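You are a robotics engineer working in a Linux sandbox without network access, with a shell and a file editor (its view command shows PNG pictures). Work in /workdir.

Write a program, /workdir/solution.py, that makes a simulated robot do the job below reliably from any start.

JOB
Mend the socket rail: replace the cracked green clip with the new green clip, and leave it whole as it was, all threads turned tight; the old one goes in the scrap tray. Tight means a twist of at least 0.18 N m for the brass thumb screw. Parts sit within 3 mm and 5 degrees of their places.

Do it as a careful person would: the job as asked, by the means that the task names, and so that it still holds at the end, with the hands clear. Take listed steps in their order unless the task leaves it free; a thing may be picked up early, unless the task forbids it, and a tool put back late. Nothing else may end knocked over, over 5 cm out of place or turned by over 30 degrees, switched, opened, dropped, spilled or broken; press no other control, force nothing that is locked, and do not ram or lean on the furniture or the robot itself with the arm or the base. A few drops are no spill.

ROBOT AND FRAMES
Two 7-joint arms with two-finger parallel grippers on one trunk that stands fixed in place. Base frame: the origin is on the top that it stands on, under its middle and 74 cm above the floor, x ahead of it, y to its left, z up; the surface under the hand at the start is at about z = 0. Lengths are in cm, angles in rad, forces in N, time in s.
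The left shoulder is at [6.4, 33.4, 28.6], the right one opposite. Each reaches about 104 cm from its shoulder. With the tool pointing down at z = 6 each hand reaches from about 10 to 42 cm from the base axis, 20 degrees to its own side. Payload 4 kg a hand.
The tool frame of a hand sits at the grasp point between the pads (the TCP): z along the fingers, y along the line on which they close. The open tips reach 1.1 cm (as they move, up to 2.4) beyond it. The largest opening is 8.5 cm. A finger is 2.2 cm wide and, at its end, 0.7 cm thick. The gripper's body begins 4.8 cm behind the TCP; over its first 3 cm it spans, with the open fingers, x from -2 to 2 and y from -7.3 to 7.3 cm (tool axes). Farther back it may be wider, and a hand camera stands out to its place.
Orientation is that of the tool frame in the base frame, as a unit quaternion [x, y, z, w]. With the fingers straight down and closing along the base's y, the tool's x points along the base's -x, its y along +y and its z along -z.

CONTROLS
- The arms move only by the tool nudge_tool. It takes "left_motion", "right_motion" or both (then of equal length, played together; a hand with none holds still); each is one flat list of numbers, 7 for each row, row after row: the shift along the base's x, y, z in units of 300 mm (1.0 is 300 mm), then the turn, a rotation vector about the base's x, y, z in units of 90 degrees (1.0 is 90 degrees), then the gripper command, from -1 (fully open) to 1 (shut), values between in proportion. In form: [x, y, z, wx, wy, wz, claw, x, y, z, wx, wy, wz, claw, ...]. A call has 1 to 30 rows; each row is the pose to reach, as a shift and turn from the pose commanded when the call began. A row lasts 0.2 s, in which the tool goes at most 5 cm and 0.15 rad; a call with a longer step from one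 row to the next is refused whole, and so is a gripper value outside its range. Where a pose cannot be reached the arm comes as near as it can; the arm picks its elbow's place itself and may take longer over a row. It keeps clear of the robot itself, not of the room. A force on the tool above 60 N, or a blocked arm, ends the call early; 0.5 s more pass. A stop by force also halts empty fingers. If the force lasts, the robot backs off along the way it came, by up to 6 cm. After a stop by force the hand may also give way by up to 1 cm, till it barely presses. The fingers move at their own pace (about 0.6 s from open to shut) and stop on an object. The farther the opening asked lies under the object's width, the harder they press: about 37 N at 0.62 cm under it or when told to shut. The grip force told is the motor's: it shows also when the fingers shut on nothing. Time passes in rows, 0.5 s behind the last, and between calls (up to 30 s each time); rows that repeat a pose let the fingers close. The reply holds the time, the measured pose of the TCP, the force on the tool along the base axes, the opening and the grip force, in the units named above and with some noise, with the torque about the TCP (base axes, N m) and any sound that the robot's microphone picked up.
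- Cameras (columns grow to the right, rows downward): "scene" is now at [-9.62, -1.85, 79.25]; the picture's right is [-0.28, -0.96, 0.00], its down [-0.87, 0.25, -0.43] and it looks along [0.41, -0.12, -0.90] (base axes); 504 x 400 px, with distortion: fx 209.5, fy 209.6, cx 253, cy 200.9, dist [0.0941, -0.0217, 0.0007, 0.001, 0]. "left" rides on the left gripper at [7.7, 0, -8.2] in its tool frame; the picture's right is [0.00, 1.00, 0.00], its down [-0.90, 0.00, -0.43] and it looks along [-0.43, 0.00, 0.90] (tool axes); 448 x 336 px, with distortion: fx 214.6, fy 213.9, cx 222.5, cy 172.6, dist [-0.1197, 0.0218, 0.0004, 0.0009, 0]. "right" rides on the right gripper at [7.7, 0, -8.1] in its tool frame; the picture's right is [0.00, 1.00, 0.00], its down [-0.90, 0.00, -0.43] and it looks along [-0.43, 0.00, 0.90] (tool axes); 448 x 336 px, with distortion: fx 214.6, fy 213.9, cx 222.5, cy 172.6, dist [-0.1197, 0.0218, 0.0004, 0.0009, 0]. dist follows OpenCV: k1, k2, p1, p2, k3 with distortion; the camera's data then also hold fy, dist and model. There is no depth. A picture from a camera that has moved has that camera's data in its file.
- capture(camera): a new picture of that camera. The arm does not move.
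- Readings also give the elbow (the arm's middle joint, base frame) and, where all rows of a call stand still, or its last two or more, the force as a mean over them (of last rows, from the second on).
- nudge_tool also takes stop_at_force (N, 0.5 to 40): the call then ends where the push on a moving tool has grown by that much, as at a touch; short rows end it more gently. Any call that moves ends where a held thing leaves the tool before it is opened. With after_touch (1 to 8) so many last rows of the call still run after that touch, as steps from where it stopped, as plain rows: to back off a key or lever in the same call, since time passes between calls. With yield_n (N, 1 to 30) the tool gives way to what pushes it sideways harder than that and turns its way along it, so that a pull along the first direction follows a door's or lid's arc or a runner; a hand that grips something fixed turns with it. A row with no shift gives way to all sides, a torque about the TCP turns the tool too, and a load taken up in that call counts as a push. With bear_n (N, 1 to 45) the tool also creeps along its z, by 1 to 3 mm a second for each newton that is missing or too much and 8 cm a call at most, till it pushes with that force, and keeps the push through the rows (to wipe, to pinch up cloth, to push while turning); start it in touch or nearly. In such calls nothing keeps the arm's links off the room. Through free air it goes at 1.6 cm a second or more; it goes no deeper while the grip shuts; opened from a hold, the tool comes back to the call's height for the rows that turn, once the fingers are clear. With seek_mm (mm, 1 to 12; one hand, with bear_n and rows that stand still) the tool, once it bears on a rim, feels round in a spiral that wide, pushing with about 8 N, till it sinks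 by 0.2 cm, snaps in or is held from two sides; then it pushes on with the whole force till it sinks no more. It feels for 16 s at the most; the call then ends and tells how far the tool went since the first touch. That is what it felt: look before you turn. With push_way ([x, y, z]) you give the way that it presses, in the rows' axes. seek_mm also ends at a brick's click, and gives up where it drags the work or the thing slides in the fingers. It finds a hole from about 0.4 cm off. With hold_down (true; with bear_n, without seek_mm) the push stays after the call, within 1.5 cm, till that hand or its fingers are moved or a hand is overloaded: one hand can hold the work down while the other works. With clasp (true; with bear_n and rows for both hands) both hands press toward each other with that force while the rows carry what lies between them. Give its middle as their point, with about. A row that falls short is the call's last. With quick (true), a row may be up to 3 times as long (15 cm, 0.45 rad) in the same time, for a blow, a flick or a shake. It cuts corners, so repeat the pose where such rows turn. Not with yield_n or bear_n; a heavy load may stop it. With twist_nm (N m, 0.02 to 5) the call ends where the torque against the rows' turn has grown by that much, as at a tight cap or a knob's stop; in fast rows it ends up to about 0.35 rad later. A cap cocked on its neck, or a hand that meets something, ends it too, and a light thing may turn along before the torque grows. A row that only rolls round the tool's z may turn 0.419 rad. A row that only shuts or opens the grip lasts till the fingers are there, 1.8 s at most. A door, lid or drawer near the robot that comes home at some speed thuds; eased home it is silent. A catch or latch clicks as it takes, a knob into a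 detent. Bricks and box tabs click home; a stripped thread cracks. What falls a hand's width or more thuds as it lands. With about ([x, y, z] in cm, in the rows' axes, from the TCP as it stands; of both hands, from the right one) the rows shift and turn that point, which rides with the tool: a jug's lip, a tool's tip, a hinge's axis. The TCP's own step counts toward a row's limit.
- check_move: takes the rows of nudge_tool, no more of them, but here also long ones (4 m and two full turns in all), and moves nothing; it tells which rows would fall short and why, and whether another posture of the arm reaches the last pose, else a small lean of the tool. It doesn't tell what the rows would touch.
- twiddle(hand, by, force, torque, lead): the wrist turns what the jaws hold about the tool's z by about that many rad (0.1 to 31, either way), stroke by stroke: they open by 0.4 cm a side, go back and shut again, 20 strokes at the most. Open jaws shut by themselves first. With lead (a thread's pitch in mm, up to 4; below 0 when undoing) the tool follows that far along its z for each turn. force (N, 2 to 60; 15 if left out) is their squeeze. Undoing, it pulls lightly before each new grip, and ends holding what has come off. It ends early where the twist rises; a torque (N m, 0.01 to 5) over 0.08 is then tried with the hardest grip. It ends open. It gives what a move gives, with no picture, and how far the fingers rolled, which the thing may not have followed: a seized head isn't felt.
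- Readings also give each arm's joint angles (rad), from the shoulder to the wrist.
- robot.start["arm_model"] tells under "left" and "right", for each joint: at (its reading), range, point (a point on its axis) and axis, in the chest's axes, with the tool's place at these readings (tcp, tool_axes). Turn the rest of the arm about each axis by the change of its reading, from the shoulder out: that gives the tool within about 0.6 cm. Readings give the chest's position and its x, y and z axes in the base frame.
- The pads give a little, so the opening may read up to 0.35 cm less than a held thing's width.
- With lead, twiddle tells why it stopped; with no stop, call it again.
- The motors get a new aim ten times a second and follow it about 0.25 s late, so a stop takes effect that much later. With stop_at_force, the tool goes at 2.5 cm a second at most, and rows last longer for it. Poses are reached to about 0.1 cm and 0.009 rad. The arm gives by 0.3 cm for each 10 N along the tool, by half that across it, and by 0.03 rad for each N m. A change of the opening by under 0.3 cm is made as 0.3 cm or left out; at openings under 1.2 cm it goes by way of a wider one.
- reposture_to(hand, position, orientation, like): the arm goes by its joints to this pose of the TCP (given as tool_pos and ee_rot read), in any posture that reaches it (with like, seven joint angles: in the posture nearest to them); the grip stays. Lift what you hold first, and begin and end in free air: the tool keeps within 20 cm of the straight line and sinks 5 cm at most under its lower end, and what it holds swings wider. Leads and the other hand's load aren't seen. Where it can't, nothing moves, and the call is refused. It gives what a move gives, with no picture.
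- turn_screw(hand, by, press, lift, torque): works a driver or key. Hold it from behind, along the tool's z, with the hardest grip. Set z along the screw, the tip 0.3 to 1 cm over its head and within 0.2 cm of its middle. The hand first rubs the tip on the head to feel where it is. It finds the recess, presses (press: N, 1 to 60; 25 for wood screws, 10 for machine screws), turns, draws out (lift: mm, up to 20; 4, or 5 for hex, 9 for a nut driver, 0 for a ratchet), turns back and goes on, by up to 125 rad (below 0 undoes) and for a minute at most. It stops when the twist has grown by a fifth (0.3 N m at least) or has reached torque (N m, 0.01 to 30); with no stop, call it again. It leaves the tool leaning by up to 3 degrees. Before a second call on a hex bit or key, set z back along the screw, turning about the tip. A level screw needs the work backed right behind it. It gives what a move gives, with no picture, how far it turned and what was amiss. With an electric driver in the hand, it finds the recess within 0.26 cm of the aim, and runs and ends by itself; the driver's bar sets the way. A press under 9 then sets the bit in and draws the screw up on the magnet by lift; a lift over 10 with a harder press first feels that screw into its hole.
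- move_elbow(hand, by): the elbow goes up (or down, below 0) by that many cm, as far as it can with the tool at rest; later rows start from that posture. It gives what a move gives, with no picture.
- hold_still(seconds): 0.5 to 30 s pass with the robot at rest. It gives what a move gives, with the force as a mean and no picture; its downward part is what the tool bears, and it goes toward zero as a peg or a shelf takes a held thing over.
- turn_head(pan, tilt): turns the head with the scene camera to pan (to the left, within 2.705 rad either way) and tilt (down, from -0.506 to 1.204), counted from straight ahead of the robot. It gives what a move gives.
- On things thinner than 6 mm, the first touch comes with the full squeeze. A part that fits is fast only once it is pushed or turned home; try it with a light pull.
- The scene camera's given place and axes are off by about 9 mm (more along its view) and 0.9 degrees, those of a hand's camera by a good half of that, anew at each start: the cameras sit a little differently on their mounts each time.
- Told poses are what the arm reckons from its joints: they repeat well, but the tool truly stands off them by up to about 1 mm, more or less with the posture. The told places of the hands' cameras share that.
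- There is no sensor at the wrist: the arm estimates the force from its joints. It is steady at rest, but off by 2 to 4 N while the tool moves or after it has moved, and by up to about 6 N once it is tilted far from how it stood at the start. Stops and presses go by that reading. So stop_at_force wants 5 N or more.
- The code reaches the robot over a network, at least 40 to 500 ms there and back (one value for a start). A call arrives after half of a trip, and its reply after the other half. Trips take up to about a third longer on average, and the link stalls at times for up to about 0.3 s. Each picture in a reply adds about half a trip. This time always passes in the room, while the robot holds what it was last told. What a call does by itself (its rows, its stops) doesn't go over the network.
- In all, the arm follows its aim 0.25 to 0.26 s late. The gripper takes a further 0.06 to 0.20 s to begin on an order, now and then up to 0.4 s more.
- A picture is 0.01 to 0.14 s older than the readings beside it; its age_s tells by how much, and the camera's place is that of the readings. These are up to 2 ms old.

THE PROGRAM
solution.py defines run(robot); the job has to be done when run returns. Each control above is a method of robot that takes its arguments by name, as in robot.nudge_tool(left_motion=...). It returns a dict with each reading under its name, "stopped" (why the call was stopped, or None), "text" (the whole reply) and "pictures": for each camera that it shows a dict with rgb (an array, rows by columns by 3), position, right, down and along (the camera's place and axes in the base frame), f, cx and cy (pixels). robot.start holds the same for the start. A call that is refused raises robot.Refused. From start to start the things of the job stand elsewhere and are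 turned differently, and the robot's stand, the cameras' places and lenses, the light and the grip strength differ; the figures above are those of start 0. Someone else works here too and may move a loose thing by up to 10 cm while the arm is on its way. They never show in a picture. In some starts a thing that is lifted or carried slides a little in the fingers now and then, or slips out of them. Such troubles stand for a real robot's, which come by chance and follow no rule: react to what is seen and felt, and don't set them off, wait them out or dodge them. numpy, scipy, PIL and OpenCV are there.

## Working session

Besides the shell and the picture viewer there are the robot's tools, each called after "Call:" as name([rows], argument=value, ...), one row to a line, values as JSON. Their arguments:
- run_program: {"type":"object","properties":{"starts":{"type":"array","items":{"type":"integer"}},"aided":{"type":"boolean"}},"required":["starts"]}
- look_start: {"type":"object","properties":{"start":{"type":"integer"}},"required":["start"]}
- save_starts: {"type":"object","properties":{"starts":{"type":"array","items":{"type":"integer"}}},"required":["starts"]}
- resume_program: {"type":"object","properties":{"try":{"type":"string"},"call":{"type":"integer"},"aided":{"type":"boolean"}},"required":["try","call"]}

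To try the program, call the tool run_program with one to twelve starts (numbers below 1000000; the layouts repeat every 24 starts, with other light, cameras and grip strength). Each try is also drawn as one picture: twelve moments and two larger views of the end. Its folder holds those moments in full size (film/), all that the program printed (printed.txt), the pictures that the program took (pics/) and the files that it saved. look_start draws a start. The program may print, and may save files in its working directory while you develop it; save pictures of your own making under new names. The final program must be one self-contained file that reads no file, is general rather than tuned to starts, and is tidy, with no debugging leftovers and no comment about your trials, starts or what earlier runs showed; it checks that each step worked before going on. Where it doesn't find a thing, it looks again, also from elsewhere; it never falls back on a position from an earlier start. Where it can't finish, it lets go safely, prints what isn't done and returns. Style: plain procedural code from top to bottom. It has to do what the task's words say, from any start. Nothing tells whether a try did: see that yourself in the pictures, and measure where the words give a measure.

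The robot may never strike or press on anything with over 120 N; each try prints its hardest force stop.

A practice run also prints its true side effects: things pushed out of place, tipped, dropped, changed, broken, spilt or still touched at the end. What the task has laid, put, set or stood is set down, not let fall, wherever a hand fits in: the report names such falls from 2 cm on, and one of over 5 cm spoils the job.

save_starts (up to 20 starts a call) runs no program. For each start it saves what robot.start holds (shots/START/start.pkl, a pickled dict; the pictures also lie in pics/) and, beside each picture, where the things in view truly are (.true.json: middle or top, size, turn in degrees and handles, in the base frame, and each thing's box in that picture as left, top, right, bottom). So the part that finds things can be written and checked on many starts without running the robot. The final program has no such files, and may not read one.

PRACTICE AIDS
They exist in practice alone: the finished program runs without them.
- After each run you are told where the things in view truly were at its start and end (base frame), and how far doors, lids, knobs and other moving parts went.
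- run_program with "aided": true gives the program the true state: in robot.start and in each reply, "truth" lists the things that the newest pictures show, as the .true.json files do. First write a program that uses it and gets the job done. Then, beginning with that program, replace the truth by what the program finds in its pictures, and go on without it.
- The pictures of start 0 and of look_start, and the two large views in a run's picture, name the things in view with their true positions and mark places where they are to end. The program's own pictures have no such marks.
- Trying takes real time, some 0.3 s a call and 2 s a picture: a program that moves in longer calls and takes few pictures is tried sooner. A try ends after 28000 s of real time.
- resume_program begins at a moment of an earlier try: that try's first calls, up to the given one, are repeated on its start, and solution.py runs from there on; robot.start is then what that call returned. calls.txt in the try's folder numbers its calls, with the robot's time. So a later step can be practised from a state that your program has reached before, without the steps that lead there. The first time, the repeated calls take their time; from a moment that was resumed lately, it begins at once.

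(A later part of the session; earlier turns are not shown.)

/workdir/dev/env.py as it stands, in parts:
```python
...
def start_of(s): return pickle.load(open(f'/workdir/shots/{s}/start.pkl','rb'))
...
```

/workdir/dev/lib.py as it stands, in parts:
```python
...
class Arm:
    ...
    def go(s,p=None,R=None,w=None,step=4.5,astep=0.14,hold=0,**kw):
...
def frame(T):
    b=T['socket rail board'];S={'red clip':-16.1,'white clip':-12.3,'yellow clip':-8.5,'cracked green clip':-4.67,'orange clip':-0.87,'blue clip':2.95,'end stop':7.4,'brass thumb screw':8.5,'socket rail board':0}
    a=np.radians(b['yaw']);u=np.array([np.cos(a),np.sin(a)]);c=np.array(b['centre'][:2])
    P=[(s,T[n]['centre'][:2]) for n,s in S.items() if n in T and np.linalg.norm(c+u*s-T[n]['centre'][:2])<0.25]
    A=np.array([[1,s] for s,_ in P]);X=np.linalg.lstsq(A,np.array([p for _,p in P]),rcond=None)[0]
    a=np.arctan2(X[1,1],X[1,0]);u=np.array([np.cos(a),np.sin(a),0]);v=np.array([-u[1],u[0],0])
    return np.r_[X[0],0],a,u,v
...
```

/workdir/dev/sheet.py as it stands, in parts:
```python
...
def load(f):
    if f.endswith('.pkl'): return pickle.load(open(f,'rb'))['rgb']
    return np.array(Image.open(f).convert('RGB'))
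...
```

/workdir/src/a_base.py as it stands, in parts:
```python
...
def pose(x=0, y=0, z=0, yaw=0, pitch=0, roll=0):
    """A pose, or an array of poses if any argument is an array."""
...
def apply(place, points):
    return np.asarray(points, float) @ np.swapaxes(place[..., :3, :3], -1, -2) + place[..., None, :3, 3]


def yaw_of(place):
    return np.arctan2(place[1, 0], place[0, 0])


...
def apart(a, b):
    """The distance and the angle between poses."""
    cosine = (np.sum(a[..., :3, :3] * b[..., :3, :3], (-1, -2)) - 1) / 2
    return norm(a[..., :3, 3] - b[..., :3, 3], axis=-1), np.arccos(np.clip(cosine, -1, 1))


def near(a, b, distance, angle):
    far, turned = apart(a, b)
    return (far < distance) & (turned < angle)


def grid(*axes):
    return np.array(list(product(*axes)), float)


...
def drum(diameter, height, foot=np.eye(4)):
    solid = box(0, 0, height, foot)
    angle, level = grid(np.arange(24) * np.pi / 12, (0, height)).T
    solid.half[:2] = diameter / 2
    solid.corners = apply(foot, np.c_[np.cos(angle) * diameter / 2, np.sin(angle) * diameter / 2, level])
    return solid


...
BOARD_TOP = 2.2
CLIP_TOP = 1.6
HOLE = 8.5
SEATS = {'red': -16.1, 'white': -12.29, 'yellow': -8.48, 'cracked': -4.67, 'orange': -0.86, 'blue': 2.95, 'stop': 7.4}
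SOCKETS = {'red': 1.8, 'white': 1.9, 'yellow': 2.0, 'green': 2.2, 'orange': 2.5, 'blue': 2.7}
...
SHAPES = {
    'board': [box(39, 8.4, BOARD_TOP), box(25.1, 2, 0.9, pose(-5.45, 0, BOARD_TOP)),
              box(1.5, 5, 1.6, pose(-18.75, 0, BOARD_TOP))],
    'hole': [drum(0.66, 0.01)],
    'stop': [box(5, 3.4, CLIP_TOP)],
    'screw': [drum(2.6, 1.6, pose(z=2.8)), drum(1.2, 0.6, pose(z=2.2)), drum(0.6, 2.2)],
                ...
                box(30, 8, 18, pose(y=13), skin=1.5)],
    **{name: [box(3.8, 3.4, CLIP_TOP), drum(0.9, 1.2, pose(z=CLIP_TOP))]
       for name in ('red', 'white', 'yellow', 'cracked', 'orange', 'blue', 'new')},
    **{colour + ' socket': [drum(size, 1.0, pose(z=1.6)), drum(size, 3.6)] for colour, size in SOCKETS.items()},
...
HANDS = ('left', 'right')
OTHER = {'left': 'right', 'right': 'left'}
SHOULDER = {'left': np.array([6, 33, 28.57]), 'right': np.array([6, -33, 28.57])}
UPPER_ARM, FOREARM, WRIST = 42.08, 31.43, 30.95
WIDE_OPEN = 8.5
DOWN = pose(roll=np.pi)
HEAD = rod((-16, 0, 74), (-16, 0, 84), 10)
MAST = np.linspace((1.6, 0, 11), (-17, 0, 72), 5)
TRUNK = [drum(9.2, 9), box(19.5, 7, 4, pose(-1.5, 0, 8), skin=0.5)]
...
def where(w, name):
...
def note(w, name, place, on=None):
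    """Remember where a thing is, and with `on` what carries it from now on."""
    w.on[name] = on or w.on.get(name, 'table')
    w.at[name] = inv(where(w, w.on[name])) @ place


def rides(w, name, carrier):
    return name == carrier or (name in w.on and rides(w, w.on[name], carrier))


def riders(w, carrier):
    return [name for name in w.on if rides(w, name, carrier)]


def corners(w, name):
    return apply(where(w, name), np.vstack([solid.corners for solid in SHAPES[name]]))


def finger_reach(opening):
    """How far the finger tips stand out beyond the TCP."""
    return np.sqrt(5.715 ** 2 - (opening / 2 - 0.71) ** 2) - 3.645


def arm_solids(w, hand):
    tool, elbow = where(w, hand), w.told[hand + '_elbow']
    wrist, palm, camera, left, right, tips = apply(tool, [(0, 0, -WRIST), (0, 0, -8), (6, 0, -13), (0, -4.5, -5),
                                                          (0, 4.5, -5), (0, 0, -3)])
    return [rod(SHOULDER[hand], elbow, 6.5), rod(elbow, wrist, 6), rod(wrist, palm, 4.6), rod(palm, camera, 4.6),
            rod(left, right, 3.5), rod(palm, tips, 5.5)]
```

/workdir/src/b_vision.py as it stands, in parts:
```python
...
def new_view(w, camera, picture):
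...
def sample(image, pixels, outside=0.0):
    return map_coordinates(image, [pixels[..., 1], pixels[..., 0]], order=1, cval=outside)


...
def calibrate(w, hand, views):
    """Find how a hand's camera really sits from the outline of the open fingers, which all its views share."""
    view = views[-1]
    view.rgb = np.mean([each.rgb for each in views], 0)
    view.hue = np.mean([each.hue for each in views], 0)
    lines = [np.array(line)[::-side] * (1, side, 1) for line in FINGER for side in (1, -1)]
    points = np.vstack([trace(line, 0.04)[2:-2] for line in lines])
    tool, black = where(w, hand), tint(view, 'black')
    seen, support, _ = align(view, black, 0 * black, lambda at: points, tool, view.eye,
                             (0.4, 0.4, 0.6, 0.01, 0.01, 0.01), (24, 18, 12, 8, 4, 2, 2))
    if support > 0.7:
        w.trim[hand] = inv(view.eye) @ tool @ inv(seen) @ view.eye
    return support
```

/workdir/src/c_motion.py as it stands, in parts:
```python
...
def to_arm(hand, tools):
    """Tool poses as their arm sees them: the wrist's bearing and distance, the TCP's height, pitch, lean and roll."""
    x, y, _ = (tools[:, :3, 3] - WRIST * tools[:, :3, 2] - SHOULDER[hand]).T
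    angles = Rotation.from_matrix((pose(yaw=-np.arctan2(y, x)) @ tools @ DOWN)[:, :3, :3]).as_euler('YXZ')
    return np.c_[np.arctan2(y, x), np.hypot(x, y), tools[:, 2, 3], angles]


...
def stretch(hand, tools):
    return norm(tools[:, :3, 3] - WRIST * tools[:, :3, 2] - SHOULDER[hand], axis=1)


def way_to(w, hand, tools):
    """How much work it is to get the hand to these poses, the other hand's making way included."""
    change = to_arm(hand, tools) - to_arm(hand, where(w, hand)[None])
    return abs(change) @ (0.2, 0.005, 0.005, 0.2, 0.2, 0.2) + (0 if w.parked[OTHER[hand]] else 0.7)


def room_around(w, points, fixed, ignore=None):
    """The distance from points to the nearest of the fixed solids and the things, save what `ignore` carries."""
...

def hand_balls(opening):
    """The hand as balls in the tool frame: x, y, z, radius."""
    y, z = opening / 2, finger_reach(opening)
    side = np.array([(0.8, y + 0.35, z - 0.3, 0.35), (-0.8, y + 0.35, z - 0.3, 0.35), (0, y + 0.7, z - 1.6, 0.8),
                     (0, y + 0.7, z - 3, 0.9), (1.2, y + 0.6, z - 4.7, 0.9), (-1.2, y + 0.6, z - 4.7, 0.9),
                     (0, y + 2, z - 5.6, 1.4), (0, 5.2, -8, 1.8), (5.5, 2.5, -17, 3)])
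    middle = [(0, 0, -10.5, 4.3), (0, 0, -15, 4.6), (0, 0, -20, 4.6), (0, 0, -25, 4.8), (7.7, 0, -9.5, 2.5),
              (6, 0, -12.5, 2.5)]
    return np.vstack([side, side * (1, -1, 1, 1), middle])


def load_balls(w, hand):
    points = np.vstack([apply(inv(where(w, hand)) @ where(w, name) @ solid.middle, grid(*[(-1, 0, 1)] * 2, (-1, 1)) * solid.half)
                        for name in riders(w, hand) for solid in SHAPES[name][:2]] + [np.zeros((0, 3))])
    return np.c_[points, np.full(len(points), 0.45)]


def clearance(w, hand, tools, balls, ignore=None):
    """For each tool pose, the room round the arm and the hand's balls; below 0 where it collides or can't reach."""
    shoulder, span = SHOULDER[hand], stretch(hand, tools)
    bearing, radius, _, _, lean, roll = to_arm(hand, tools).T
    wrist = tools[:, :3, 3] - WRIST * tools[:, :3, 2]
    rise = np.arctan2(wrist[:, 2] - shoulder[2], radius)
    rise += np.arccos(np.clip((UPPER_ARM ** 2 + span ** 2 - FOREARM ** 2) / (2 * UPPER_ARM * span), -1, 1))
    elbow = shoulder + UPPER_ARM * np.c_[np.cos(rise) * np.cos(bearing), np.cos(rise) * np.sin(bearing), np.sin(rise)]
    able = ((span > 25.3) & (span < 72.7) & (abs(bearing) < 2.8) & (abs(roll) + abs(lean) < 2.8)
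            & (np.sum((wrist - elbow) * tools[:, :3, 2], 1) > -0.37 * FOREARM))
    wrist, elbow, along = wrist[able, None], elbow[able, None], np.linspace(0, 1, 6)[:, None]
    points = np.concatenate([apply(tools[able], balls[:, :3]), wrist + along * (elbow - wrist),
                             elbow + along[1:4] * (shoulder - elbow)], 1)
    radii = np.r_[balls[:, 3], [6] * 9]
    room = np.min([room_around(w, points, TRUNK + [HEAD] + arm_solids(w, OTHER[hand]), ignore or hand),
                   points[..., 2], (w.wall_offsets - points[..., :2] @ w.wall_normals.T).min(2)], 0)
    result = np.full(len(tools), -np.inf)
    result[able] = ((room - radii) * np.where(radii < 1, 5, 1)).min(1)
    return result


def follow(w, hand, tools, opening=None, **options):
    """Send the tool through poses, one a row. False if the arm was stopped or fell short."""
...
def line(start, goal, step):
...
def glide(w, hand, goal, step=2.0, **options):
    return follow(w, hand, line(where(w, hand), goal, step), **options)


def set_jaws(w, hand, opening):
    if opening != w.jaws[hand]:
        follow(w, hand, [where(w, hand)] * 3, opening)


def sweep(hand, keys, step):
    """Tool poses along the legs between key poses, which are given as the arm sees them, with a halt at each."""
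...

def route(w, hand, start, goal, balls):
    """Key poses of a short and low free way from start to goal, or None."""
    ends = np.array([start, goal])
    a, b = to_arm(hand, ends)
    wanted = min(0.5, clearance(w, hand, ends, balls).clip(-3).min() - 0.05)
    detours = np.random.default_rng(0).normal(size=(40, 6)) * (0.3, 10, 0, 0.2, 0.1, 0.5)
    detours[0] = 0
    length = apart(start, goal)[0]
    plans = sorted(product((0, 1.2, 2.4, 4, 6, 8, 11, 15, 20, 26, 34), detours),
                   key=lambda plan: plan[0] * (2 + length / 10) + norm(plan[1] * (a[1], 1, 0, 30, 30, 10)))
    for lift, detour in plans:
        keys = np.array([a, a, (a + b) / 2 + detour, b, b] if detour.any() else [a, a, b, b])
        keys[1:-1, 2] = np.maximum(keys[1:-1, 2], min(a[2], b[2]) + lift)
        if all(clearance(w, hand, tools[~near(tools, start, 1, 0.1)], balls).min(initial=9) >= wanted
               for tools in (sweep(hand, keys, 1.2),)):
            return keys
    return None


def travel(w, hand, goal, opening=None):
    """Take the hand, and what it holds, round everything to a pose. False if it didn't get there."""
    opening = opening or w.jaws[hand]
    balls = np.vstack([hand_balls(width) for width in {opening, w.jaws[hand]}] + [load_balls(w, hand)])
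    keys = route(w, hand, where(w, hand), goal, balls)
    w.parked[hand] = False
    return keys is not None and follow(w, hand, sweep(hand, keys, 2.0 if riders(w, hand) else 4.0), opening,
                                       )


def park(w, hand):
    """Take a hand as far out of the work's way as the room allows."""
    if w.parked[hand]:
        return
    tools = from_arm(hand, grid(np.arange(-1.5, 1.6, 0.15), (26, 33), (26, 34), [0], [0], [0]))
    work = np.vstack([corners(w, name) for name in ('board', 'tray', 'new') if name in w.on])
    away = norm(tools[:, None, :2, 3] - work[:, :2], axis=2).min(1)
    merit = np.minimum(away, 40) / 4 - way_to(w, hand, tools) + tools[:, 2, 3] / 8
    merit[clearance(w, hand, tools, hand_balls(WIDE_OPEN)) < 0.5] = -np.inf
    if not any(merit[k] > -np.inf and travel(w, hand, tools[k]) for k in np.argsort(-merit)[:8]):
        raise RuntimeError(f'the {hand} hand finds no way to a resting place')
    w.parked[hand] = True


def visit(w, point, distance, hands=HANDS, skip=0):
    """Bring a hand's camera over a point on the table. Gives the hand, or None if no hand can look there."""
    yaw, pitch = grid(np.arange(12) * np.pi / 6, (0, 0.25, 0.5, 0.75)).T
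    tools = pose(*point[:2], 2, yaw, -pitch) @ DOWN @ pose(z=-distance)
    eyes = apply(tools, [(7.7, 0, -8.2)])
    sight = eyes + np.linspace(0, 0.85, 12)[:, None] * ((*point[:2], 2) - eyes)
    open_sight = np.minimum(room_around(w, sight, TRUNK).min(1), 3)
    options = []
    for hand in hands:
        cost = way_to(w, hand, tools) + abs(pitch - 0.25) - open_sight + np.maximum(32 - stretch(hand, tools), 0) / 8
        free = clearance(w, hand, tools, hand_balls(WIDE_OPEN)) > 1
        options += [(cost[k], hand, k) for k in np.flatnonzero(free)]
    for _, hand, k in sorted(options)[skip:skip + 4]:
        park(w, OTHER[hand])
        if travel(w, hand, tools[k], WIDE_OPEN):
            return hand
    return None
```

```bash
cd /workdir; python - <<'E'
c=open('src/c_motion.py').read()
i=c.index('def route');j=c.index('def park')
c=c[:i]+'''def route(w, hand, start, goal, balls):
    """Key poses of a short and low free way from start to goal, or None."""
    a, b = to_arm(hand, np.array([start, goal]))
    detours = np.random.default_rng(0).normal(size=(40, 6)) * (0.3, 10, 0, 0.2, 0.1, 0.5)
    detours[0] = 0
    length = apart(start, goal)[0]
    plans = sorted(product((0, 1.2, 2.4, 4, 6, 8, 11, 15, 20, 26, 34), detours),
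                   key=lambda plan: plan[0] * (1 + length / 10) + norm(plan[1] * (a[1], 1, 0, 30, 30, 10)))
    for lift, detour in plans:
        keys = np.array([a, a, (a + b) / 2 + detour, b, b] if detour.any() else [a, a, b, b])
        keys[1:-1, 2] = np.maximum(keys[1:-1, 2], min(a[2], b[2]) + lift)
        if all(clearance(w, hand, sweep(hand, keys[1:], step), balls).min() >= 0 for step in (5, 1.2)):
            return keys
    return None


def travel(w, hand, goal, opening=None):
    """Take the hand, and what it holds, round everything to a pose. False if it didn't get there."""
    opening = opening or w.jaws[hand]
    if opening < w.jaws[hand] and where(w, hand)[2, 3] > 12:
        set_jaws(w, hand, opening)
    keys = route(w, hand, where(w, hand), goal, np.vstack([hand_balls(w.jaws[hand], 0.5), load_balls(w, hand)]))
    w.parked[hand] = False
    if keys is None or not follow(w, hand, sweep(hand, keys, 2.0 if riders(w, hand) else 4.0)):
        return False
    set_jaws(w, hand, opening)
    return True


'''+c[j:]
c=c.replace("def hand_balls(opening):","def hand_balls(opening, margin=0.0):").replace("side * (1, -1, 1, 1), middle])","side * (1, -1, 1, 1), middle]) + (0, 0, 0, margin)")
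c=c.replace("hand_balls(WIDE_OPEN)) < 0.5]","hand_balls(WIDE_OPEN, 0.5)) < 0.2]").replace("hand_balls(WIDE_OPEN)) > 1","hand_balls(WIDE_OPEN, 2.5)) > 0.2")
i=c.index('def load_balls');j=c.index('def clearance')
c=c[:i]+'''def load_balls(w, hand):
    """What the hand holds, as balls in the tool frame."""
    lattice = grid((-1, 0, 1), (-1, 0, 1), (-1, 1))
    points = [point for name in riders(w, hand) for solid in SHAPES[name]
              for point in apply(inv(where(w, hand)) @ where(w, name) @ solid.middle, lattice * solid.half)]
    return np.c_[np.reshape(points, (-1, 3)), np.full(len(points), 0.45)]


'''+c[j:]
open('src/c_motion.py','w').write(c)
E
cat > src/d_handle.py <<'E'


# ---------------------------------------------------------------- keeping track of things

def see(w, view, name, spread=0):
    """Update where a thing is from a view: close to where it was, or else within `spread`. False if it isn't seen."""
    around = where(w, name if name in w.on else 'board')
    place, support = fit(w, view, name, around) if name in w.on else (None, 0)
    if support < 0.7 and spread:
        guess = spot(w, view, name, around, spread)
        for turn in () if guess is None else (0, np.pi / 2) if name in CLIPS else (0,):
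            other, better = fit(w, view, name, guess @ pose(yaw=turn), 0.8)
            if better > support:
                place, support = other, better
    if support < (0.4 if name == 'leaflet' else 0.55):
        return False
    if place[:3, 0] @ around[:3, 0] < 0 and name != 'leaflet':
        place = place @ pose(yaw=np.pi)
    note(w, name, place)
    return True


def look(w, hand, name):
    """Look with a hand's camera for the board and for a thing."""
    view = capture(w, hand)
    if name == 'board' or rides(w, name, 'board'):
        return see(w, view, 'board', 14) and (name == 'board' or see(w, view, name, 6))
    see(w, view, 'board')
    return see(w, view, name, 14)


def search(w, name):
    """Look for a thing from more and more places until a hand's camera has seen it from close by."""
    last = where(w, name if name in w.on else 'board')[:2, 3]
    behind_arms = [top[:2] * 1.45 for top in SHOULDER.values()]
    ring = [last + 22 * np.array([np.cos(angle), np.sin(angle)]) for angle in np.arange(6) * np.pi / 3]
    points = [last] * (name in w.on) + sorted(behind_arms, key=lambda point: norm(point - last))[:1] + ring
    for skip, point in product((0, 5), points):
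        hand = visit(w, point, 20, skip=skip)
        for camera in [hand, 'scene'] if hand else ['scene']:
            view = capture(w, camera)
            if see(w, view, name, 50):
                hand = visit(w, where(w, name)[:2, 3], 12 if name in CLIPS else 18, skip=skip)
                if hand and see(w, capture(w, hand), name, 8):
                    return
    raise RuntimeError(f'the {TITLES[name]} is nowhere to be seen')


# ---------------------------------------------------------------- handling things

def grasps(name):
    """Ways to hold a thing: tool poses in its frame, its width between the fingers, and how awkward each way is."""
    if name == 'screw':
        yaws, pitches, tips = np.arange(12) * np.pi / 6, [0], 2.8
    elif name == 'green socket':
        yaws, pitches, tips = np.arange(8) * np.pi / 4, (0, 0.2, 0.4), 1.5
    else:
        yaws, pitches, tips = np.arange(4) * np.pi / 2, (0, 0.15, 0.3, 0.45, 0.6, 0.75, -0.15, -0.3), 0.55
    yaw, pitch = grid(yaws, pitches).T
    half = SHAPES[name][0].half
    widths = 2 * np.where(abs(np.cos(yaw)) > 0.7, half[1], half[0])
    height = tips + 0.6 * np.cos(pitch) + 0.8 * abs(np.sin(pitch))
    tools = pose(0, 0, height, yaw, -pitch) @ DOWN @ pose(z=0.6 - finger_reach(widths))
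    return tools, widths, 3 * abs(pitch) + (pitch < 0) + (widths > 2 * half[1])


def effort(w, name, places):
    """How awkward it is to hold a thing at each of the places: hands x grasps x places, infinite where impossible."""
    tools, widths, awkward = grasps(name)
    rolls = (-1.0, -0.5, 0, 0.5, 1.0) if name == 'screw' else [0]
    costs = np.full((2, len(tools), len(places)), np.inf)
    for (h, hand), width in product(enumerate(HANDS), set(widths)):
        at = (np.asarray(places)[None] @ tools[widths == width, None]).reshape(-1, 4, 4)
        room = clearance(w, hand, at @ HOVER, hand_balls(width + SLACK, 0.5), alone=True)
        for roll in rolls:
            room = np.minimum(room + 1 * (room >= 0), clearance(w, hand, at @ pose(yaw=roll), hand_balls(width + SLACK), name, True))
        span = stretch(hand, at)
        cost = np.maximum(1.5 - room, 0) + np.maximum(30 - span, 0) / 8 + np.maximum(span - 70, 0) / 6
        costs[h, widths == width] = np.where(room < 0, np.inf, cost).reshape(-1, len(places))
    return costs + awkward[:, None] / 2


def free_places(w, name, point):
    """Places on the table round a point, in line with the board, that leave room for a thing and the fingers."""
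    board = where(w, 'board')
    places = board @ pose(*grid(np.arange(-45, 46, 3), np.r_[-44.7:-8:3, 8.7:30:3]).T)
    feet = [corners(w, each) for each in ('board', 'tray', 'leaflet', 'new')] + [solid.corners for solid in TRUNK]
    feet = np.vstack(feet)
    sides = ConvexHull(feet[feet[:, 2] < 0.5, :2]).equations
    on_table = (places[:, :2, 3] @ sides[:, :2].T + sides[:, 2]).max(1) < 0
    places = places[on_table & (room_around(w, places[:, :3, 3] + (0, 0, 1), TRUNK, name) > 4.4)]
    distance = norm(places[:, :2, 3] - point[:2], axis=1)
    return places[np.argsort(distance)[:50]], np.sort(distance)[:50]


def approach(w, name, goals, extra=0.0, sliding=False):
    """Put open fingers round a thing, in a grasp that also suits one of the goals (all of them, for sliding).

    Gives the hand, the grasp, the width and the goal's number, or None if no grasp serves.
    """
    tools, widths, _ = grasps(name)
    seen_by = w.on[name] if name == 'green socket' and w.on[name] in CLIPS else name
    setbacks = np.zeros((2, len(tools), 1))
    if sliding:
        setbacks[:, widths > widths.min()] = np.inf
    for _ in range(10):
        place = where(w, name)
        costs = effort(w, name, np.r_[[place], goals()])
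        there = costs[..., 1:].max(2, keepdims=True) if sliding else costs[..., 1:] + extra
        costs = costs[..., :1] + there + setbacks + [way_to(w, hand, place @ tools)[:, None] for hand in HANDS]
        h, g, goal = np.unravel_index(costs.argmin(), costs.shape)
        if costs[h, g, goal] == np.inf:
            return None
        hand, grasp = HANDS[h], tools[g]
        park(w, OTHER[hand])
        if not travel(w, hand, place @ grasp @ HOVER, widths[g] + SLACK):
            setbacks[h, g] += 10
        elif not look(w, hand, seen_by):
            setbacks[h, g] += 1
            search(w, 'board')
            search(w, seen_by)
        elif near(where(w, name), place, 0.8, 0.15):
            target = where(w, name) @ grasp
            path = np.r_[line(where(w, hand), target @ HOVER, 1), line(target @ HOVER, target, 0.5)]
            if follow(w, hand, path, stop_at_force=9) and settle(w, hand, target):
                return hand, grasp, widths[g], goal
            setbacks[h, g] += 2
            glide(w, hand, target @ HOVER)
    raise RuntimeError(f'the fingers do not get round the {TITLES[name]}')


def settle(w, hand, target):
    """Take out what is left of the tool's error."""
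    return near(where(w, hand), target, 0.04, 0.008) or glide(w, hand, target)


def holding(w, hand, width):
    return abs(w.told[hand + '_gripper_width'] - width) < 0.35 and w.told[hand + '_grip_force'] > 8


def take(w, name, goals, extra=0.0, sliding=False):
    """Grip a thing as approach() chooses. Gives the hand, the width and the goal's number, or None."""
    for _ in range(4):
        choice = approach(w, name, goals, extra, sliding)
        if choice is None:
            return None
        hand, grasp, width, goal = choice
        set_jaws(w, hand, width - 0.9)
        if holding(w, hand, width):
            note(w, name, where(w, hand) @ inv(grasp), hand)
            return hand, width, goal
        withdraw(w, hand, max(width, w.told[hand + '_gripper_width']))
    raise RuntimeError(f'the {TITLES[name]} cannot be gripped')


def withdraw(w, hand, width):
    set_jaws(w, hand, min(width + SLACK, WIDE_OPEN))
    glide(w, hand, where(w, hand) @ HOVER, 1.5)


def release(w, hand, name, width, on, level):
    """Let go of a thing that now rests on `on` at that level, and back off."""
    place = where(w, name)
    note(w, name, pose(*place[:2, 3], level, yaw_of(place)), on)
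    withdraw(w, hand, width)


def carry(w, name, on, goals, extra=0.0):
    """Lift a thing and set it down on `on` at the handiest of the goals, by way of the table if need be."""
    for _ in range(6):
        support, targets = on, goals
        grip = take(w, name, goals, extra)
        if grip is None:
            relays, distance = free_places(w, name, (where(w, name) + goals()[0])[:3, 3] / 2)
            onward = (effort(w, name, relays) + (effort(w, name, goals()) + extra).min(2, keepdims=True)).min((0, 1))
            support, targets = 'table', lambda: relays
            grip = take(w, name, targets, onward + distance / 20)
        if grip is None:
            break
        hand, width, goal = grip
        if set_down(w, hand, name, width, support, lambda: targets()[goal]) and targets is goals:
            return hand
    raise RuntimeError(f'the {TITLES[name]} cannot be brought to its place')


def set_down(w, hand, name, width, on, goal):
    """Carry the held thing to its goal, lower it and let go. False if it was lost or didn't get there."""
    start = where(w, name)
    above = pose(z=0.7 + HANGS.get(name, 0) + 2.8 * (on == 'tray'))
    glide(w, hand, pose(z=0.7 + HANGS.get(name, 0)) @ where(w, hand), 0.5)
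    if name == 'stop':
        note(w, 'screw', where(w, 'stop') @ pose(HOLE - SEATS['stop'], 0, -HANGS['stop']))
    for _ in range(4):
        place = goal()
        arrived = travel(w, hand, above @ place @ inv(w.at[name]))
        if not holding(w, hand, width):
            raise RuntimeError('lost')
        if not arrived:
            raise RuntimeError('no way')
        if on != 'table':
            look(w, hand, on)
        if near(goal(), place, 0.8, 0.15):
            break
    target = goal() @ inv(w.at[name])
    settle(w, hand, above @ target)
    glide(w, hand, target, 0.25, stop_at_force=7)
    if not near(where(w, hand), target, 0.4, 0.05):
        raise RuntimeError('blocked')
    release(w, hand, name, width, on, goal()[2, 3])
    if name == 'stop':
        note(w, 'screw', where(w, 'stop') @ pose(HOLE - SEATS['stop']))
    return look(w, hand, name)


def on_rail(w, along):
    return where(w, 'board') @ pose(along, 0, BOARD_TOP)


def along_rail(w, name):
    return (inv(where(w, 'board')) @ where(w, name))[0, 3]


def slide(w, name, along, home=False):
    """Slide a clip along the rail's line; when it goes home, on until it has met its neighbour."""
    for _ in range(4):
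        grip = take(w, name, lambda: on_rail(w, np.linspace(along_rail(w, name), along, 6)), sliding=True)
        if grip is None:
            break
        hand, width, _ = grip
        grasp = inv(w.at[name])
        start, end = on_rail(w, along_rail(w, name)) @ grasp, on_rail(w, along - 0.2 * home) @ grasp
        follow(w, hand, np.r_[line(where(w, hand), start, 0.3), line(start, end, 0.5)], stop_at_force=12)
        release(w, hand, name, width, 'board', BOARD_TOP)
        if look(w, hand, name) and near(where(w, name), on_rail(w, along), 0.35, 0.1):
            return
    raise RuntimeError(f'the {TITLES[name]} does not slide to its place')
E
cat > src/e_job.py <<'E'


# ---------------------------------------------------------------- the steps of the job

def find_board(w, view):
    guess = spot(w, view, 'board', pose(30, 0, 0, -np.pi / 2), 65)
    board, support = (None, 0) if guess is None else fit(w, view, 'board', guess, 1.0)
    if support < 0.6:
        return False
    lane = grid(np.arange(3, 17, 0.5), (-1, 0, 1), [BOARD_TOP + 1])
    boards = board @ pose(yaw=np.array([0, np.pi]))
    bare = sample(tint(view, 'wood'), project(view, apply(boards, lane))).mean(1)
    note(w, 'board', boards[bare.argmax()])
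    for name, along in [*SEATS.items(), ('hole', HOLE)]:
        note(w, name, on_rail(w, along), 'board')
    for clip, colour in zip(SEATS, SOCKETS):
        note(w, colour + ' socket', where(w, clip) @ pose(z=CLIP_TOP), clip)
    note(w, 'screw', on_rail(w, HOLE) @ pose(z=-HANGS['stop']), 'stop')
    return True


def survey(w):
    """Find everything, first roughly from the head and then closely, and calibrate the cameras."""
    open_views = {hand: [new_view(w, hand, w.told['pictures'][hand])] for hand in HANDS}
    for hand in HANDS:
        glide(w, hand, pose(z=max(34 - where(w, hand)[2, 3], 0)) @ where(w, hand), 3)
    pan, tilt = w.told['head pan, tilt']
    for turn in (0, 0.4, -0.4, 0.9, -0.9):
        if turn:
            w.told = w.robot.turn_head(pan=pan + turn, tilt=tilt)
        view = capture(w, 'scene')
        if ('board' in w.on or find_board(w, view)) and see(w, view, 'leaflet', 50):
            break
    else:
        raise RuntimeError('the board or the leaflet beside it is nowhere to be seen')
    for name in ('tray', 'new'):
        see(w, view, name, 50)

    # There is a wall behind the leaflet; whichever way it runs, all that is known so far is on this side of it.
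    angles = yaw_of(where(w, 'leaflet')) + np.pi / 2 + np.linspace(-0.6, 0.6, 7)
    w.wall_normals = np.c_[np.cos(angles), np.sin(angles)]
    robot = TRUNK + arm_solids(w, 'left') + arm_solids(w, 'right')
    w.wall_offsets = np.vstack([corners(w, name)[:, :2] @ w.wall_normals.T for name in w.on]
                               + [solid.corners[:, :2] @ w.wall_normals.T + solid.skin for solid in robot]).max(0) + 1

    rough = where(w, 'board')
    for hand in sorted(HANDS, key=lambda hand: -norm(rough[:2, 3] - SHOULDER[hand][:2])):
        for skip in (0, 5, 10, 15):
            visit(w, rough[:2, 3], 20, [hand], skip)
            open_views[hand].append(capture(w, hand))
            if calibrate(w, hand, open_views[hand]):
                break
        else:
            raise RuntimeError(f'the {hand} camera does not make out its fingers')
    search(w, 'board')
    correction = where(w, 'board') @ inv(rough)
    if near(where(w, 'board'), rough, 5, 0.1):
        w.trim['scene'] = inv(view.eye) @ correction @ view.eye
        for name in {'leaflet', 'tray', 'new'} & set(w.on):
            note(w, name, correction @ where(w, name))
    for name in ('tray', 'new'):
        search(w, name)


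def fetch_new_clip(w):
    """Stand the new clip beside the rail's open end, where it can be given the socket and be put on the rail."""
    places, distance = free_places(w, 'new', on_rail(w, ENTRY - 2)[:3, 3])
    stripped = SimpleNamespace(**{**vars(w), 'on': {name: on for name, on in w.on.items() if not rides(w, name, 'stop') and name != 'new'}})
    extra = distance / 6
    for name, up in (('new', pose()), ('green socket', pose(z=CLIP_TOP))):
        costs = effort(stripped, name, np.r_[[on_rail(w, ENTRY)], places] @ up)
        extra = extra + (costs[..., :1] + costs[..., 1:]).min((0, 1))
    carry(w, 'new', 'table', lambda: places, extra)


def twiddle(w, hand, **how):
    w.told = w.robot.twiddle(hand=hand, **how)
    w.jaws[hand] = w.told[hand + '_gripper_width'] - 0.9 * (w.told[hand + '_grip_force'] > 5)
    return w.told['stopped'] or ''


def undo_screw(w):
    """Undo the screw and, without taking it out of the end stop, draw the stop off the rail by it."""
    hand, grasp, width, _ = approach(w, 'screw', lambda: [on_rail(w, HOLE + 3)])
    for _ in range(4):
        if 'come off' in twiddle(w, hand, by=-13, lead=-1.0, force=25):
            break
    else:
        raise RuntimeError('the screw does not come out')
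    shift = on_rail(w, HOLE + 3)[:3, 3] - where(w, 'hole')[:3, 3]
    target = pose(*shift) @ where(w, hand)
    glide(w, hand, target, 0.5, stop_at_force=12)
    target[2, 3] = BOARD_TOP + grasp[2, 3]
    glide(w, hand, target, 0.2, stop_at_force=7)
    note(w, 'stop', on_rail(w, SEATS['stop'] + 3))
    note(w, 'screw', on_rail(w, HOLE + 3))
    withdraw(w, hand, width)


def set_stop_aside(w):
    places, distance = free_places(w, 'stop', on_rail(w, 15)[:3, 3])
    crowding = np.maximum(11 - norm(places[:, :3, 3] - where(w, 'new')[:3, 3], axis=1), 0)
    carry(w, 'stop', 'table', lambda: places, distance / 8 + crowding)


def slide_clips_off(w):
    slide(w, 'blue', 18.3)
    slide(w, 'orange', 14.3)
    slide(w, 'cracked', ENTRY)


def move_socket(w):
    carry(w, 'green socket', 'new', lambda: [where(w, 'new') @ pose(z=CLIP_TOP)])


def scrap_old_clip(w):
    carry(w, 'cracked', 'tray', lambda: where(w, 'tray') @ pose(z=0.4, yaw=np.arange(12) * np.pi / 6))


def slide_clips_on(w):
    carry(w, 'new', 'board', lambda: [on_rail(w, ENTRY)])
    slide(w, 'new', SEATS['cracked'], home=True)
    slide(w, 'orange', SEATS['orange'], home=True)
    slide(w, 'blue', SEATS['blue'], home=True)


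def refit_stop(w):
    """Stand the stop behind the rail, push it on by its screw, and turn the screw into its hole until it is tight."""
    carry(w, 'stop', 'board', lambda: [on_rail(w, 12.6)])
    hand, width, _ = take(w, 'screw', lambda: [where(w, 'hole')])
    seated = pose(*(where(w, 'hole')[:3, 3] - where(w, 'screw')[:3, 3])) @ where(w, hand)
    glide(w, hand, pose(z=0.25) @ where(w, hand))
    glide(w, hand, pose(z=0.25) @ seated, 0.4, stop_at_force=12)
    settle(w, hand, pose(z=0.25) @ seated)
    glide(w, hand, pose(z=-0.15) @ seated, 0.1)
    follow(w, hand, pose(z=-0.15) @ seated @ pose(yaw=np.linspace(0.1, 1.0, 10)))
    for _ in range(5):
        if 'torque' in twiddle(w, hand, by=13, lead=1.0, force=25, torque=0.32):
            break
    twiddle(w, hand, by=1, lead=1.0, force=25, torque=0.32)
    note(w, 'stop', on_rail(w, SEATS['stop']))
    note(w, 'screw', on_rail(w, HOLE) @ pose(z=-HANGS['stop']), 'stop')
    withdraw(w, hand, width)
    look(w, hand, 'stop')
    look(w, hand, 'screw')


def clear_hands(w):
    for hand in HANDS:
        park(w, hand)


STEPS = [('find the things', survey), ('fetch the new clip', fetch_new_clip), ('undo the screw', undo_screw),
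         ('set the end stop aside', set_stop_aside), ('slide the clips off', slide_clips_off),
         ('move the socket to the new clip', move_socket), ('scrap the cracked clip', scrap_old_clip),
         ('slide the clips on', slide_clips_on), ('refit the end stop and tighten the screw', refit_stop),
         ('take the hands clear', clear_hands)]


def run(robot):
    w = SimpleNamespace(robot=robot, told=robot.start, on={}, at={}, jaws=dict.fromkeys(HANDS, WIDE_OPEN),
                        parked=dict.fromkeys(HANDS, False), trim=dict.fromkeys(HANDS + ('scene',), np.eye(4)))
    for number, (_, step) in enumerate(STEPS):
        try:
            step(w)
        except (RuntimeError, robot.Refused) as trouble:
            print(f'Stopped because {trouble}. Not done:', '; '.join(title for title, _ in STEPS[number:]))
            return
    print('The socket rail is mended.')
E
python - <<'E'
a=open('/workdir/src/a_base.py').read()
a=a.replace("SHEET =","""CLIPS = ('red', 'white', 'yellow', 'cracked', 'orange', 'blue', 'new')
ENTRY = 9.7  # where a clip stands just clear of the rail's tip
HANGS = {'stop': 0.6, 'green socket': 1.2}  # how far the screw sinks when its stop is lifted; the stud's length
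TITLES = {'board': 'board', 'hole': 'screw hole', 'stop': 'end stop', 'screw': 'thumb screw', 'tray': 'scrap tray',
          'green socket': 'green socket', **{name: name + ' clip' for name in CLIPS}}
SHEET =""",1)
a=a.replace("""drum(0.9, 1.2, pose(z=CLIP_TOP))]
       for name in ('red', 'white', 'yellow', 'cracked', 'orange', 'blue', 'new')},""","drum(0.9, 1.2, pose(z=CLIP_TOP))] for name in CLIPS},")
a=a.replace("DOWN = pose(roll=np.pi)\n","SLACK = 1.3  # how much wider than a thing the fingers open\nDOWN = pose(roll=np.pi)\nHOVER = pose(z=-6)  # from a grasp to the pose from which the hand looks before it\n")
open('/workdir/src/a_base.py','w').write(a)
c=open('/workdir/src/c_motion.py').read()
c=c.replace("def clearance(w, hand, tools, balls, ignore=None):","def clearance(w, hand, tools, balls, ignore=None, alone=False):")
c=c.replace("    room = np.min([room_around(w, points, TRUNK + [HEAD] + arm_solids(w, OTHER[hand]), ignore or hand),\n                   points","    fixed = TRUNK + [HEAD] + ([] if alone else arm_solids(w, OTHER[hand]))\n    room = np.min([room_around(w, points, fixed, ignore or hand),\n                   points")
open('/workdir/src/c_motion.py','w').write(c)
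b=open('/workdir/src/b_vision.py').read()
b=b.replace("""    if support > 0.7:
        w.trim[hand] = inv(view.eye) @ tool @ inv(seen) @ view.eye
    return support
""","""    if support > 0.85:
        w.trim[hand] = inv(view.eye) @ tool @ inv(seen) @ view.eye
    return support > 0.85
""").replace("    view = views[-1]\n","    view = SimpleNamespace(**vars(views[-1]))\n")
open('/workdir/src/b_vision.py','w').write(b)
E
cat > dev/fake.py <<'E'
# kinematic dry run of the planning, without pictures or physics
exec(open('/workdir/dev/env.py').read())
C=pickle.load(open('/workdir/dev/coarse.pkl','rb'));L=pickle.load(open('/workdir/dev/layouts.pkl','rb'))
class Fake:
    class Refused(Exception):pass
    def __init__(s,n):s.start=start_of(n);s.st=dict(s.start);s.st['stopped']=None;s.t=0
    def nudge_tool(s,**k):
        for h in HANDS:
            if h+'_motion' in k:
                r=np.reshape(k[h+'_motion'],(-1,7));R=Rotation.from_rotvec(np.r_[[[0,0,0]],r[:,3:6]]*np.pi/2)
                assert len(r)<=30 and norm(np.diff(np.r_[[[0,0,0]],r[:,:3]],axis=0),axis=1).max()*30<=5 and (R[1:]*R[:-1].inv()).magnitude().max()<=.15 and abs(r[:,6]).max()<=1
                s.st[h+'_tool_pos']=s.st[h+'_tool_pos']+r[-1,:3]*30;s.st[h+'_ee_rot']=(R[-1]*Rotation.from_quat(s.st[h+'_ee_rot'])).as_quat()
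                o=(1-r[-1,6])*4.25;s.st[h+'_gripper_width']=o+.9*(o<3);s.st[h+'_grip_force']=30*(o<3);s.t+=len(r)*.2+.8
                T=where(SimpleNamespace(told=s.st),h);W=T[:3,3]-WRIST*T[:3,2]-SHOULDER[h];d=norm(W);e=np.arcsin(W[2]/d)+np.arccos(min(1,(UPPER_ARM**2+d*d-FOREARM**2)/2/UPPER_ARM/d))
                s.st[h+'_elbow']=SHOULDER[h]+UPPER_ARM*np.r_[W[:2]/norm(W[:2])*np.cos(e),np.sin(e)]
        return dict(s.st)
    def twiddle(s,hand,by,**k):
        s.st[hand+'_gripper_width']=2.6 if by<0 else 3.4;s.st[hand+'_grip_force']=20*(by<0)
        if by<0:s.st[hand+'_tool_pos']=s.st[hand+'_tool_pos']+[0,0,.9]
        return dict(s.st,stopped='come off' if by<0 else 'torque',text='the fingers rolled %.1f rad'%(33 if abs(by)>2 else 0))
    def capture(s,camera):return s.start
def capture(w,c):return SimpleNamespace(eye=np.eye(4),camera=c)
def calibrate(*a):return True
def tint(*a):return np.zeros((2,2))
def project(v,P):return P[...,:2]*0
def spot(w,v,n,around,spread):return TRUE[n]
def fit(w,v,n,g,*a,**k):return g,1
_take=take
def take(w,n,*a,**k):
    r=_take(w,n,*a,**k)
    if r is None:LOG.append(n[:3]+':NONE')
    else:
        G=inv(w.at[n]);LOG.append('%s:%s%d/%d'%(n[:3],r[0][0].upper(),round(np.degrees(yaw_of(G))),round(np.degrees(np.arcsin(G[2,0])))))
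    return r
_route=route
def route(w,h,a,b,balls):
    r=_route(w,h,a,b,balls)
    if r is None:LOG.append('NOROUTE')
    elif riders(w,h):
        n=[k for k in w.on if w.on[k]==h][0];p=(inv(where(w,'board'))@b@w.at[n])[:2,3];LOG.append('(z%.0f>%.0f,%.0f)'%(r[:,2].max()-a[2,3]+where(w,n)[2,3],*p))
    return r
if __name__=='__main__':
  for s in map(int,sys.argv[1:]):
    l=L[s%24];rg=np.random.default_rng(s);TRUE=dict(board=pose(*l['c'],0,l['yaw']),new=pose(*l['clip'],0,l['clipyaw']));D=TRUE['board']@inv(C[s%24]['board']);TRUE['leaflet']=D@C[s%24]['leaflet'];TRUE['tray']=D@C[s%24].get('tray',pose(*l['tray'],0,-.8))
    LOG=[];r=Fake(s%24);t=time.time();print(s,end=' ');run(r);print('   ',*LOG,'sim',round(r.t),'cpu',round(time.time()-t),flush=True)
E
export OMP_NUM_THREADS=1 OPENBLAS_NUM_THREADS=1; (python dev/fake.py $(seq 0 11) > /tmp/f1.txt 2>&1 &) ; python dev/fake.py $(seq 12 23) > /tmp/f2.txt 2>&1; sleep 20; cat /tmp/f1.txt /tmp/f2.txt | cut -c1-330
```

```text
0 Stopped because the cracked clip cannot be brought to its place. Not done: scrap the cracked clip; slide the clips on; refit the end stop and tighten the screw; take the hands clear
    new:L0/0 (z9>9,9) sto:L0/9 (z4>21,9) blu:L0/0 ora:L0/0 cra:L0/0 gre:L0/0 (z6>9,9) cra:NONE cra:NONE sim 195 cpu 1
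1 Stopped because the cracked clip cannot be brought to its place. Not done: scrap the cracked clip; slide the clips on; refit the end stop and tighten the screw; take the hands clear
    new:L0/0 (z9>6,9) sto:R0/0 (z4>15,-9) blu:R0/0 ora:R0/0 cra:R0/0 gre:R0/0 (z6>6,9) cra:NONE cra:NONE sim 197 cpu 1
2 Stopped because the cracked clip cannot be brought to its place. Not done: scrap the cracked clip; slide the clips on; refit the end stop and tighten the screw; take the hands clear
    new:R-90/17 (z5>12,-9) sto:R0/0 (z4>18,9) blu:R0/0 ora:R0/0 cra:R180/17 gre:R180/0 (z6>12,-9) cra:NONE cra:NONE sim 192 cpu 1
3 Stopped because the cracked clip cannot be brought to its place. Not done: scrap the cracked clip; slide the clips on; refit the end stop and tighten the screw; take the hands clear
    new:L180/0 (z1>6,-9) sto:L180/0 (z4>18,-9) blu:L180/0 ora:L180/0 cra:L180/0 gre:L180/0 (z6>6,-9) cra:NONE cra:NONE sim 177 cpu 1
4 Stopped because the cracked clip cannot be brought to its place. Not done: scrap the cracked clip; slide the clips on; refit the end stop and tighten the screw; take the hands clear
    new:L180/0 (z9>6,9) sto:L0/0 (z4>12,-9) blu:L0/0 ora:L0/0 cra:L0/0 gre:L0/0 (z6>6,9) cra:NONE cra:NONE sim 198 cpu 1
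5 Stopped because the cracked clip cannot be brought to its place. Not done: scrap the cracked clip; slide the clips on; refit the end stop and tighten the screw; take the hands clear
    NOROUTE NOROUTE new:L180/-17 (z5>9,9) sto:R180/0 (z4>15,-9) blu:R180/0 ora:R180/0 cra:R180/0 gre:R180/0 (z6>9,9) cra:NONE cra:NONE sim 189 cpu 4
6 Stopped because the cracked clip cannot be brought to its place. Not done: scrap the cracked clip; slide the clips on; refit the end stop and tighten the screw; take the hands clear
    new:L0/0 (z9>9,9) sto:R0/0 (z4>18,-9) blu:R0/0 ora:R180/17 cra:L0/9 gre:L0/11 (z6>9,9) cra:NONE cra:NONE sim 214 cpu 1
7 Stopped because the right hand finds no way to a resting place. Not done: find the things; fetch the new clip; undo the screw; set the end stop aside; slide the clips off; move the socket to the new clip; scrap the cracked clip; slide the clips on; refit the end stop and tighten the screw; take the hands clear
    NOROUTE NOROUTE NOROUTE NOROUTE NOROUTE NOROUTE NOROUTE NOROUTE sim 3 cpu 9
8 Stopped because the new clip is nowhere to be seen. Not done: find the things; fetch the new clip; undo the screw; set the end stop aside; slide the clips off; move the socket to the new clip; scrap the cracked clip; slide the clips on; refit the end stop and tighten the screw; take the hands clear
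    sim 109 cpu 1
9 Stopped because the cracked clip cannot be brought to its place. Not done: scrap the cracked clip; slide the clips on; refit the end stop and tighten the screw; take the hands clear
    new:L180/0 (z1>3,-9) sto:R180/0 (z4>15,-9) blu:R180/9 ora:R-180/17 cra:L180/0 gre:L180/0 (z6>3,-9) cra:NONE cra:NONE sim 188 cpu 1
10 Stopped because the cracked clip cannot be brought to its place. Not done: scrap the cracked clip; slide the clips on; refit the end stop and tighten the screw; take the hands clear
    new:L180/0 (z9>9,9) sto:R0/0 (z4>15,-9) blu:R0/0 ora:R0/0 cra:L0/9 gre:L0/11 (z6>9,9) cra:NONE cra:NONE sim 187 cpu 1
11 Stopped because the cracked clip cannot be brought to its place. Not done: scrap the cracked clip; slide the clips on; refit the end stop and tighten the screw; take the hands clear
    new:L-90/17 (z9>9,9) sto:L0/0 (z4>12,-9) blu:L0/9 ora:L0/0 cra:L0/0 gre:L0/0 (z6>9,9) cra:NONE cra:NONE sim 170 cpu 1
12 Stopped because the right hand finds no way to a resting place. Not done: find the things; fetch the new clip; undo the screw; set the end stop aside; slide the clips off; move the socket to the new clip; scrap the cracked clip; slide the clips on; refit the end stop and tighten the screw; take the hands clear
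    NOROUTE NOROUTE NOROUTE NOROUTE NOROUTE NOROUTE NOROUTE NOROUTE sim 3 cpu 9
13 Stopped because the cracked clip cannot be brought to its place. Not done: scrap the cracked clip; slide the clips on; refit the end stop and tighten the screw; take the hands clear
    new:L0/17 (z1>3,-9) sto:R180/0 (z4>15,-9) blu:R180/0 ora:R180/0 cra:R180/9 gre:R180/0 (z6>3,-9) cra:NONE cra:NONE sim 181 cpu 1
14 Stopped because the cracked clip cannot be brought to its place. Not done: scrap the cracked clip; slide the clips on; refit the end stop and tighten the screw; take the hands clear
    NOROUTE NOROUTE NOROUTE NOROUTE NOROUTE NOROUTE new:L180/0 (z9>9,9) sto:L180/0 (z4>21,9) blu:R180/0 ora:R180/0 cra:R180/0 gre:R180/0 (z6>9,9) cra:NONE cra:NONE sim 189 cpu 9
15 Stopped because the cracked clip cannot be brought to its place. Not done: scrap the cracked clip; slide the clips on; refit the end stop and tighten the screw; take the hands clear
    new:R180/0 (z9>9,9) sto:R180/0 (z4>21,9) blu:R180/0 ora:R180/0 cra:R180/0 gre:R180/0 (z6>9,9) cra:NONE cra:NONE sim 165 cpu 1
16 Stopped because the cracked clip cannot be brought to its place. Not done: scrap the cracked clip; slide the clips on; refit the end stop and tighten the screw; take the hands clear
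    new:L180/0 (z1>0,-9) sto:L180/0 (z4>30,9) blu:L180/0 ora:L180/0 cra:L180/0 gre:L180/0 (z6>-0,-9) cra:NONE cra:NONE sim 177 cpu 1
17 Stopped because the cracked clip cannot be brought to its place. Not done: scrap the cracked clip; slide the clips on; refit the end stop and tighten the screw; take the hands clear
    new:L180/9 (z1>6,9) sto:R0/0 (z4>15,-9) blu:R0/0 ora:L0/9 cra:L0/0 gre:L0/0 (z6>6,9) cra:NONE cra:NONE sim 213 cpu 1
18 Stopped because the cracked clip cannot be brought to its place. Not done: scrap the cracked clip; slide the clips on; refit the end stop and tighten the screw; take the hands clear
    new:R180/34 (z9>9,9) sto:R180/0 (z4>15,-9) blu:R180/0 ora:R180/0 cra:R180/0 gre:R180/0 (z6>9,9) cra:NONE cra:NONE sim 163 cpu 1
19 Traceback (most recent call last):
  File "/workdir/dev/fake.py", line 45, in <module>
    LOG=[];r=Fake(s%24);t=time.time();print(s,end=' ');run(r);print('   ',*LOG,'sim',round(r.t),'cpu',round(time.time()-t),flush=True)
                                                       ~~~^^^
  File "/workdir/src/e_job.py", line 165, in run
    step(w)
    ~~~~^^^
  File "/workdir/src/e_job.py", line 84, in undo_screw
    hand, grasp, width, _ = approach(w, 'screw', lambda: [on_rail(w, HOLE + 3)])
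    ^^^^^^^^^^^^^^^^^^^^^
TypeError: cannot unpack non-iterable NoneType object
```

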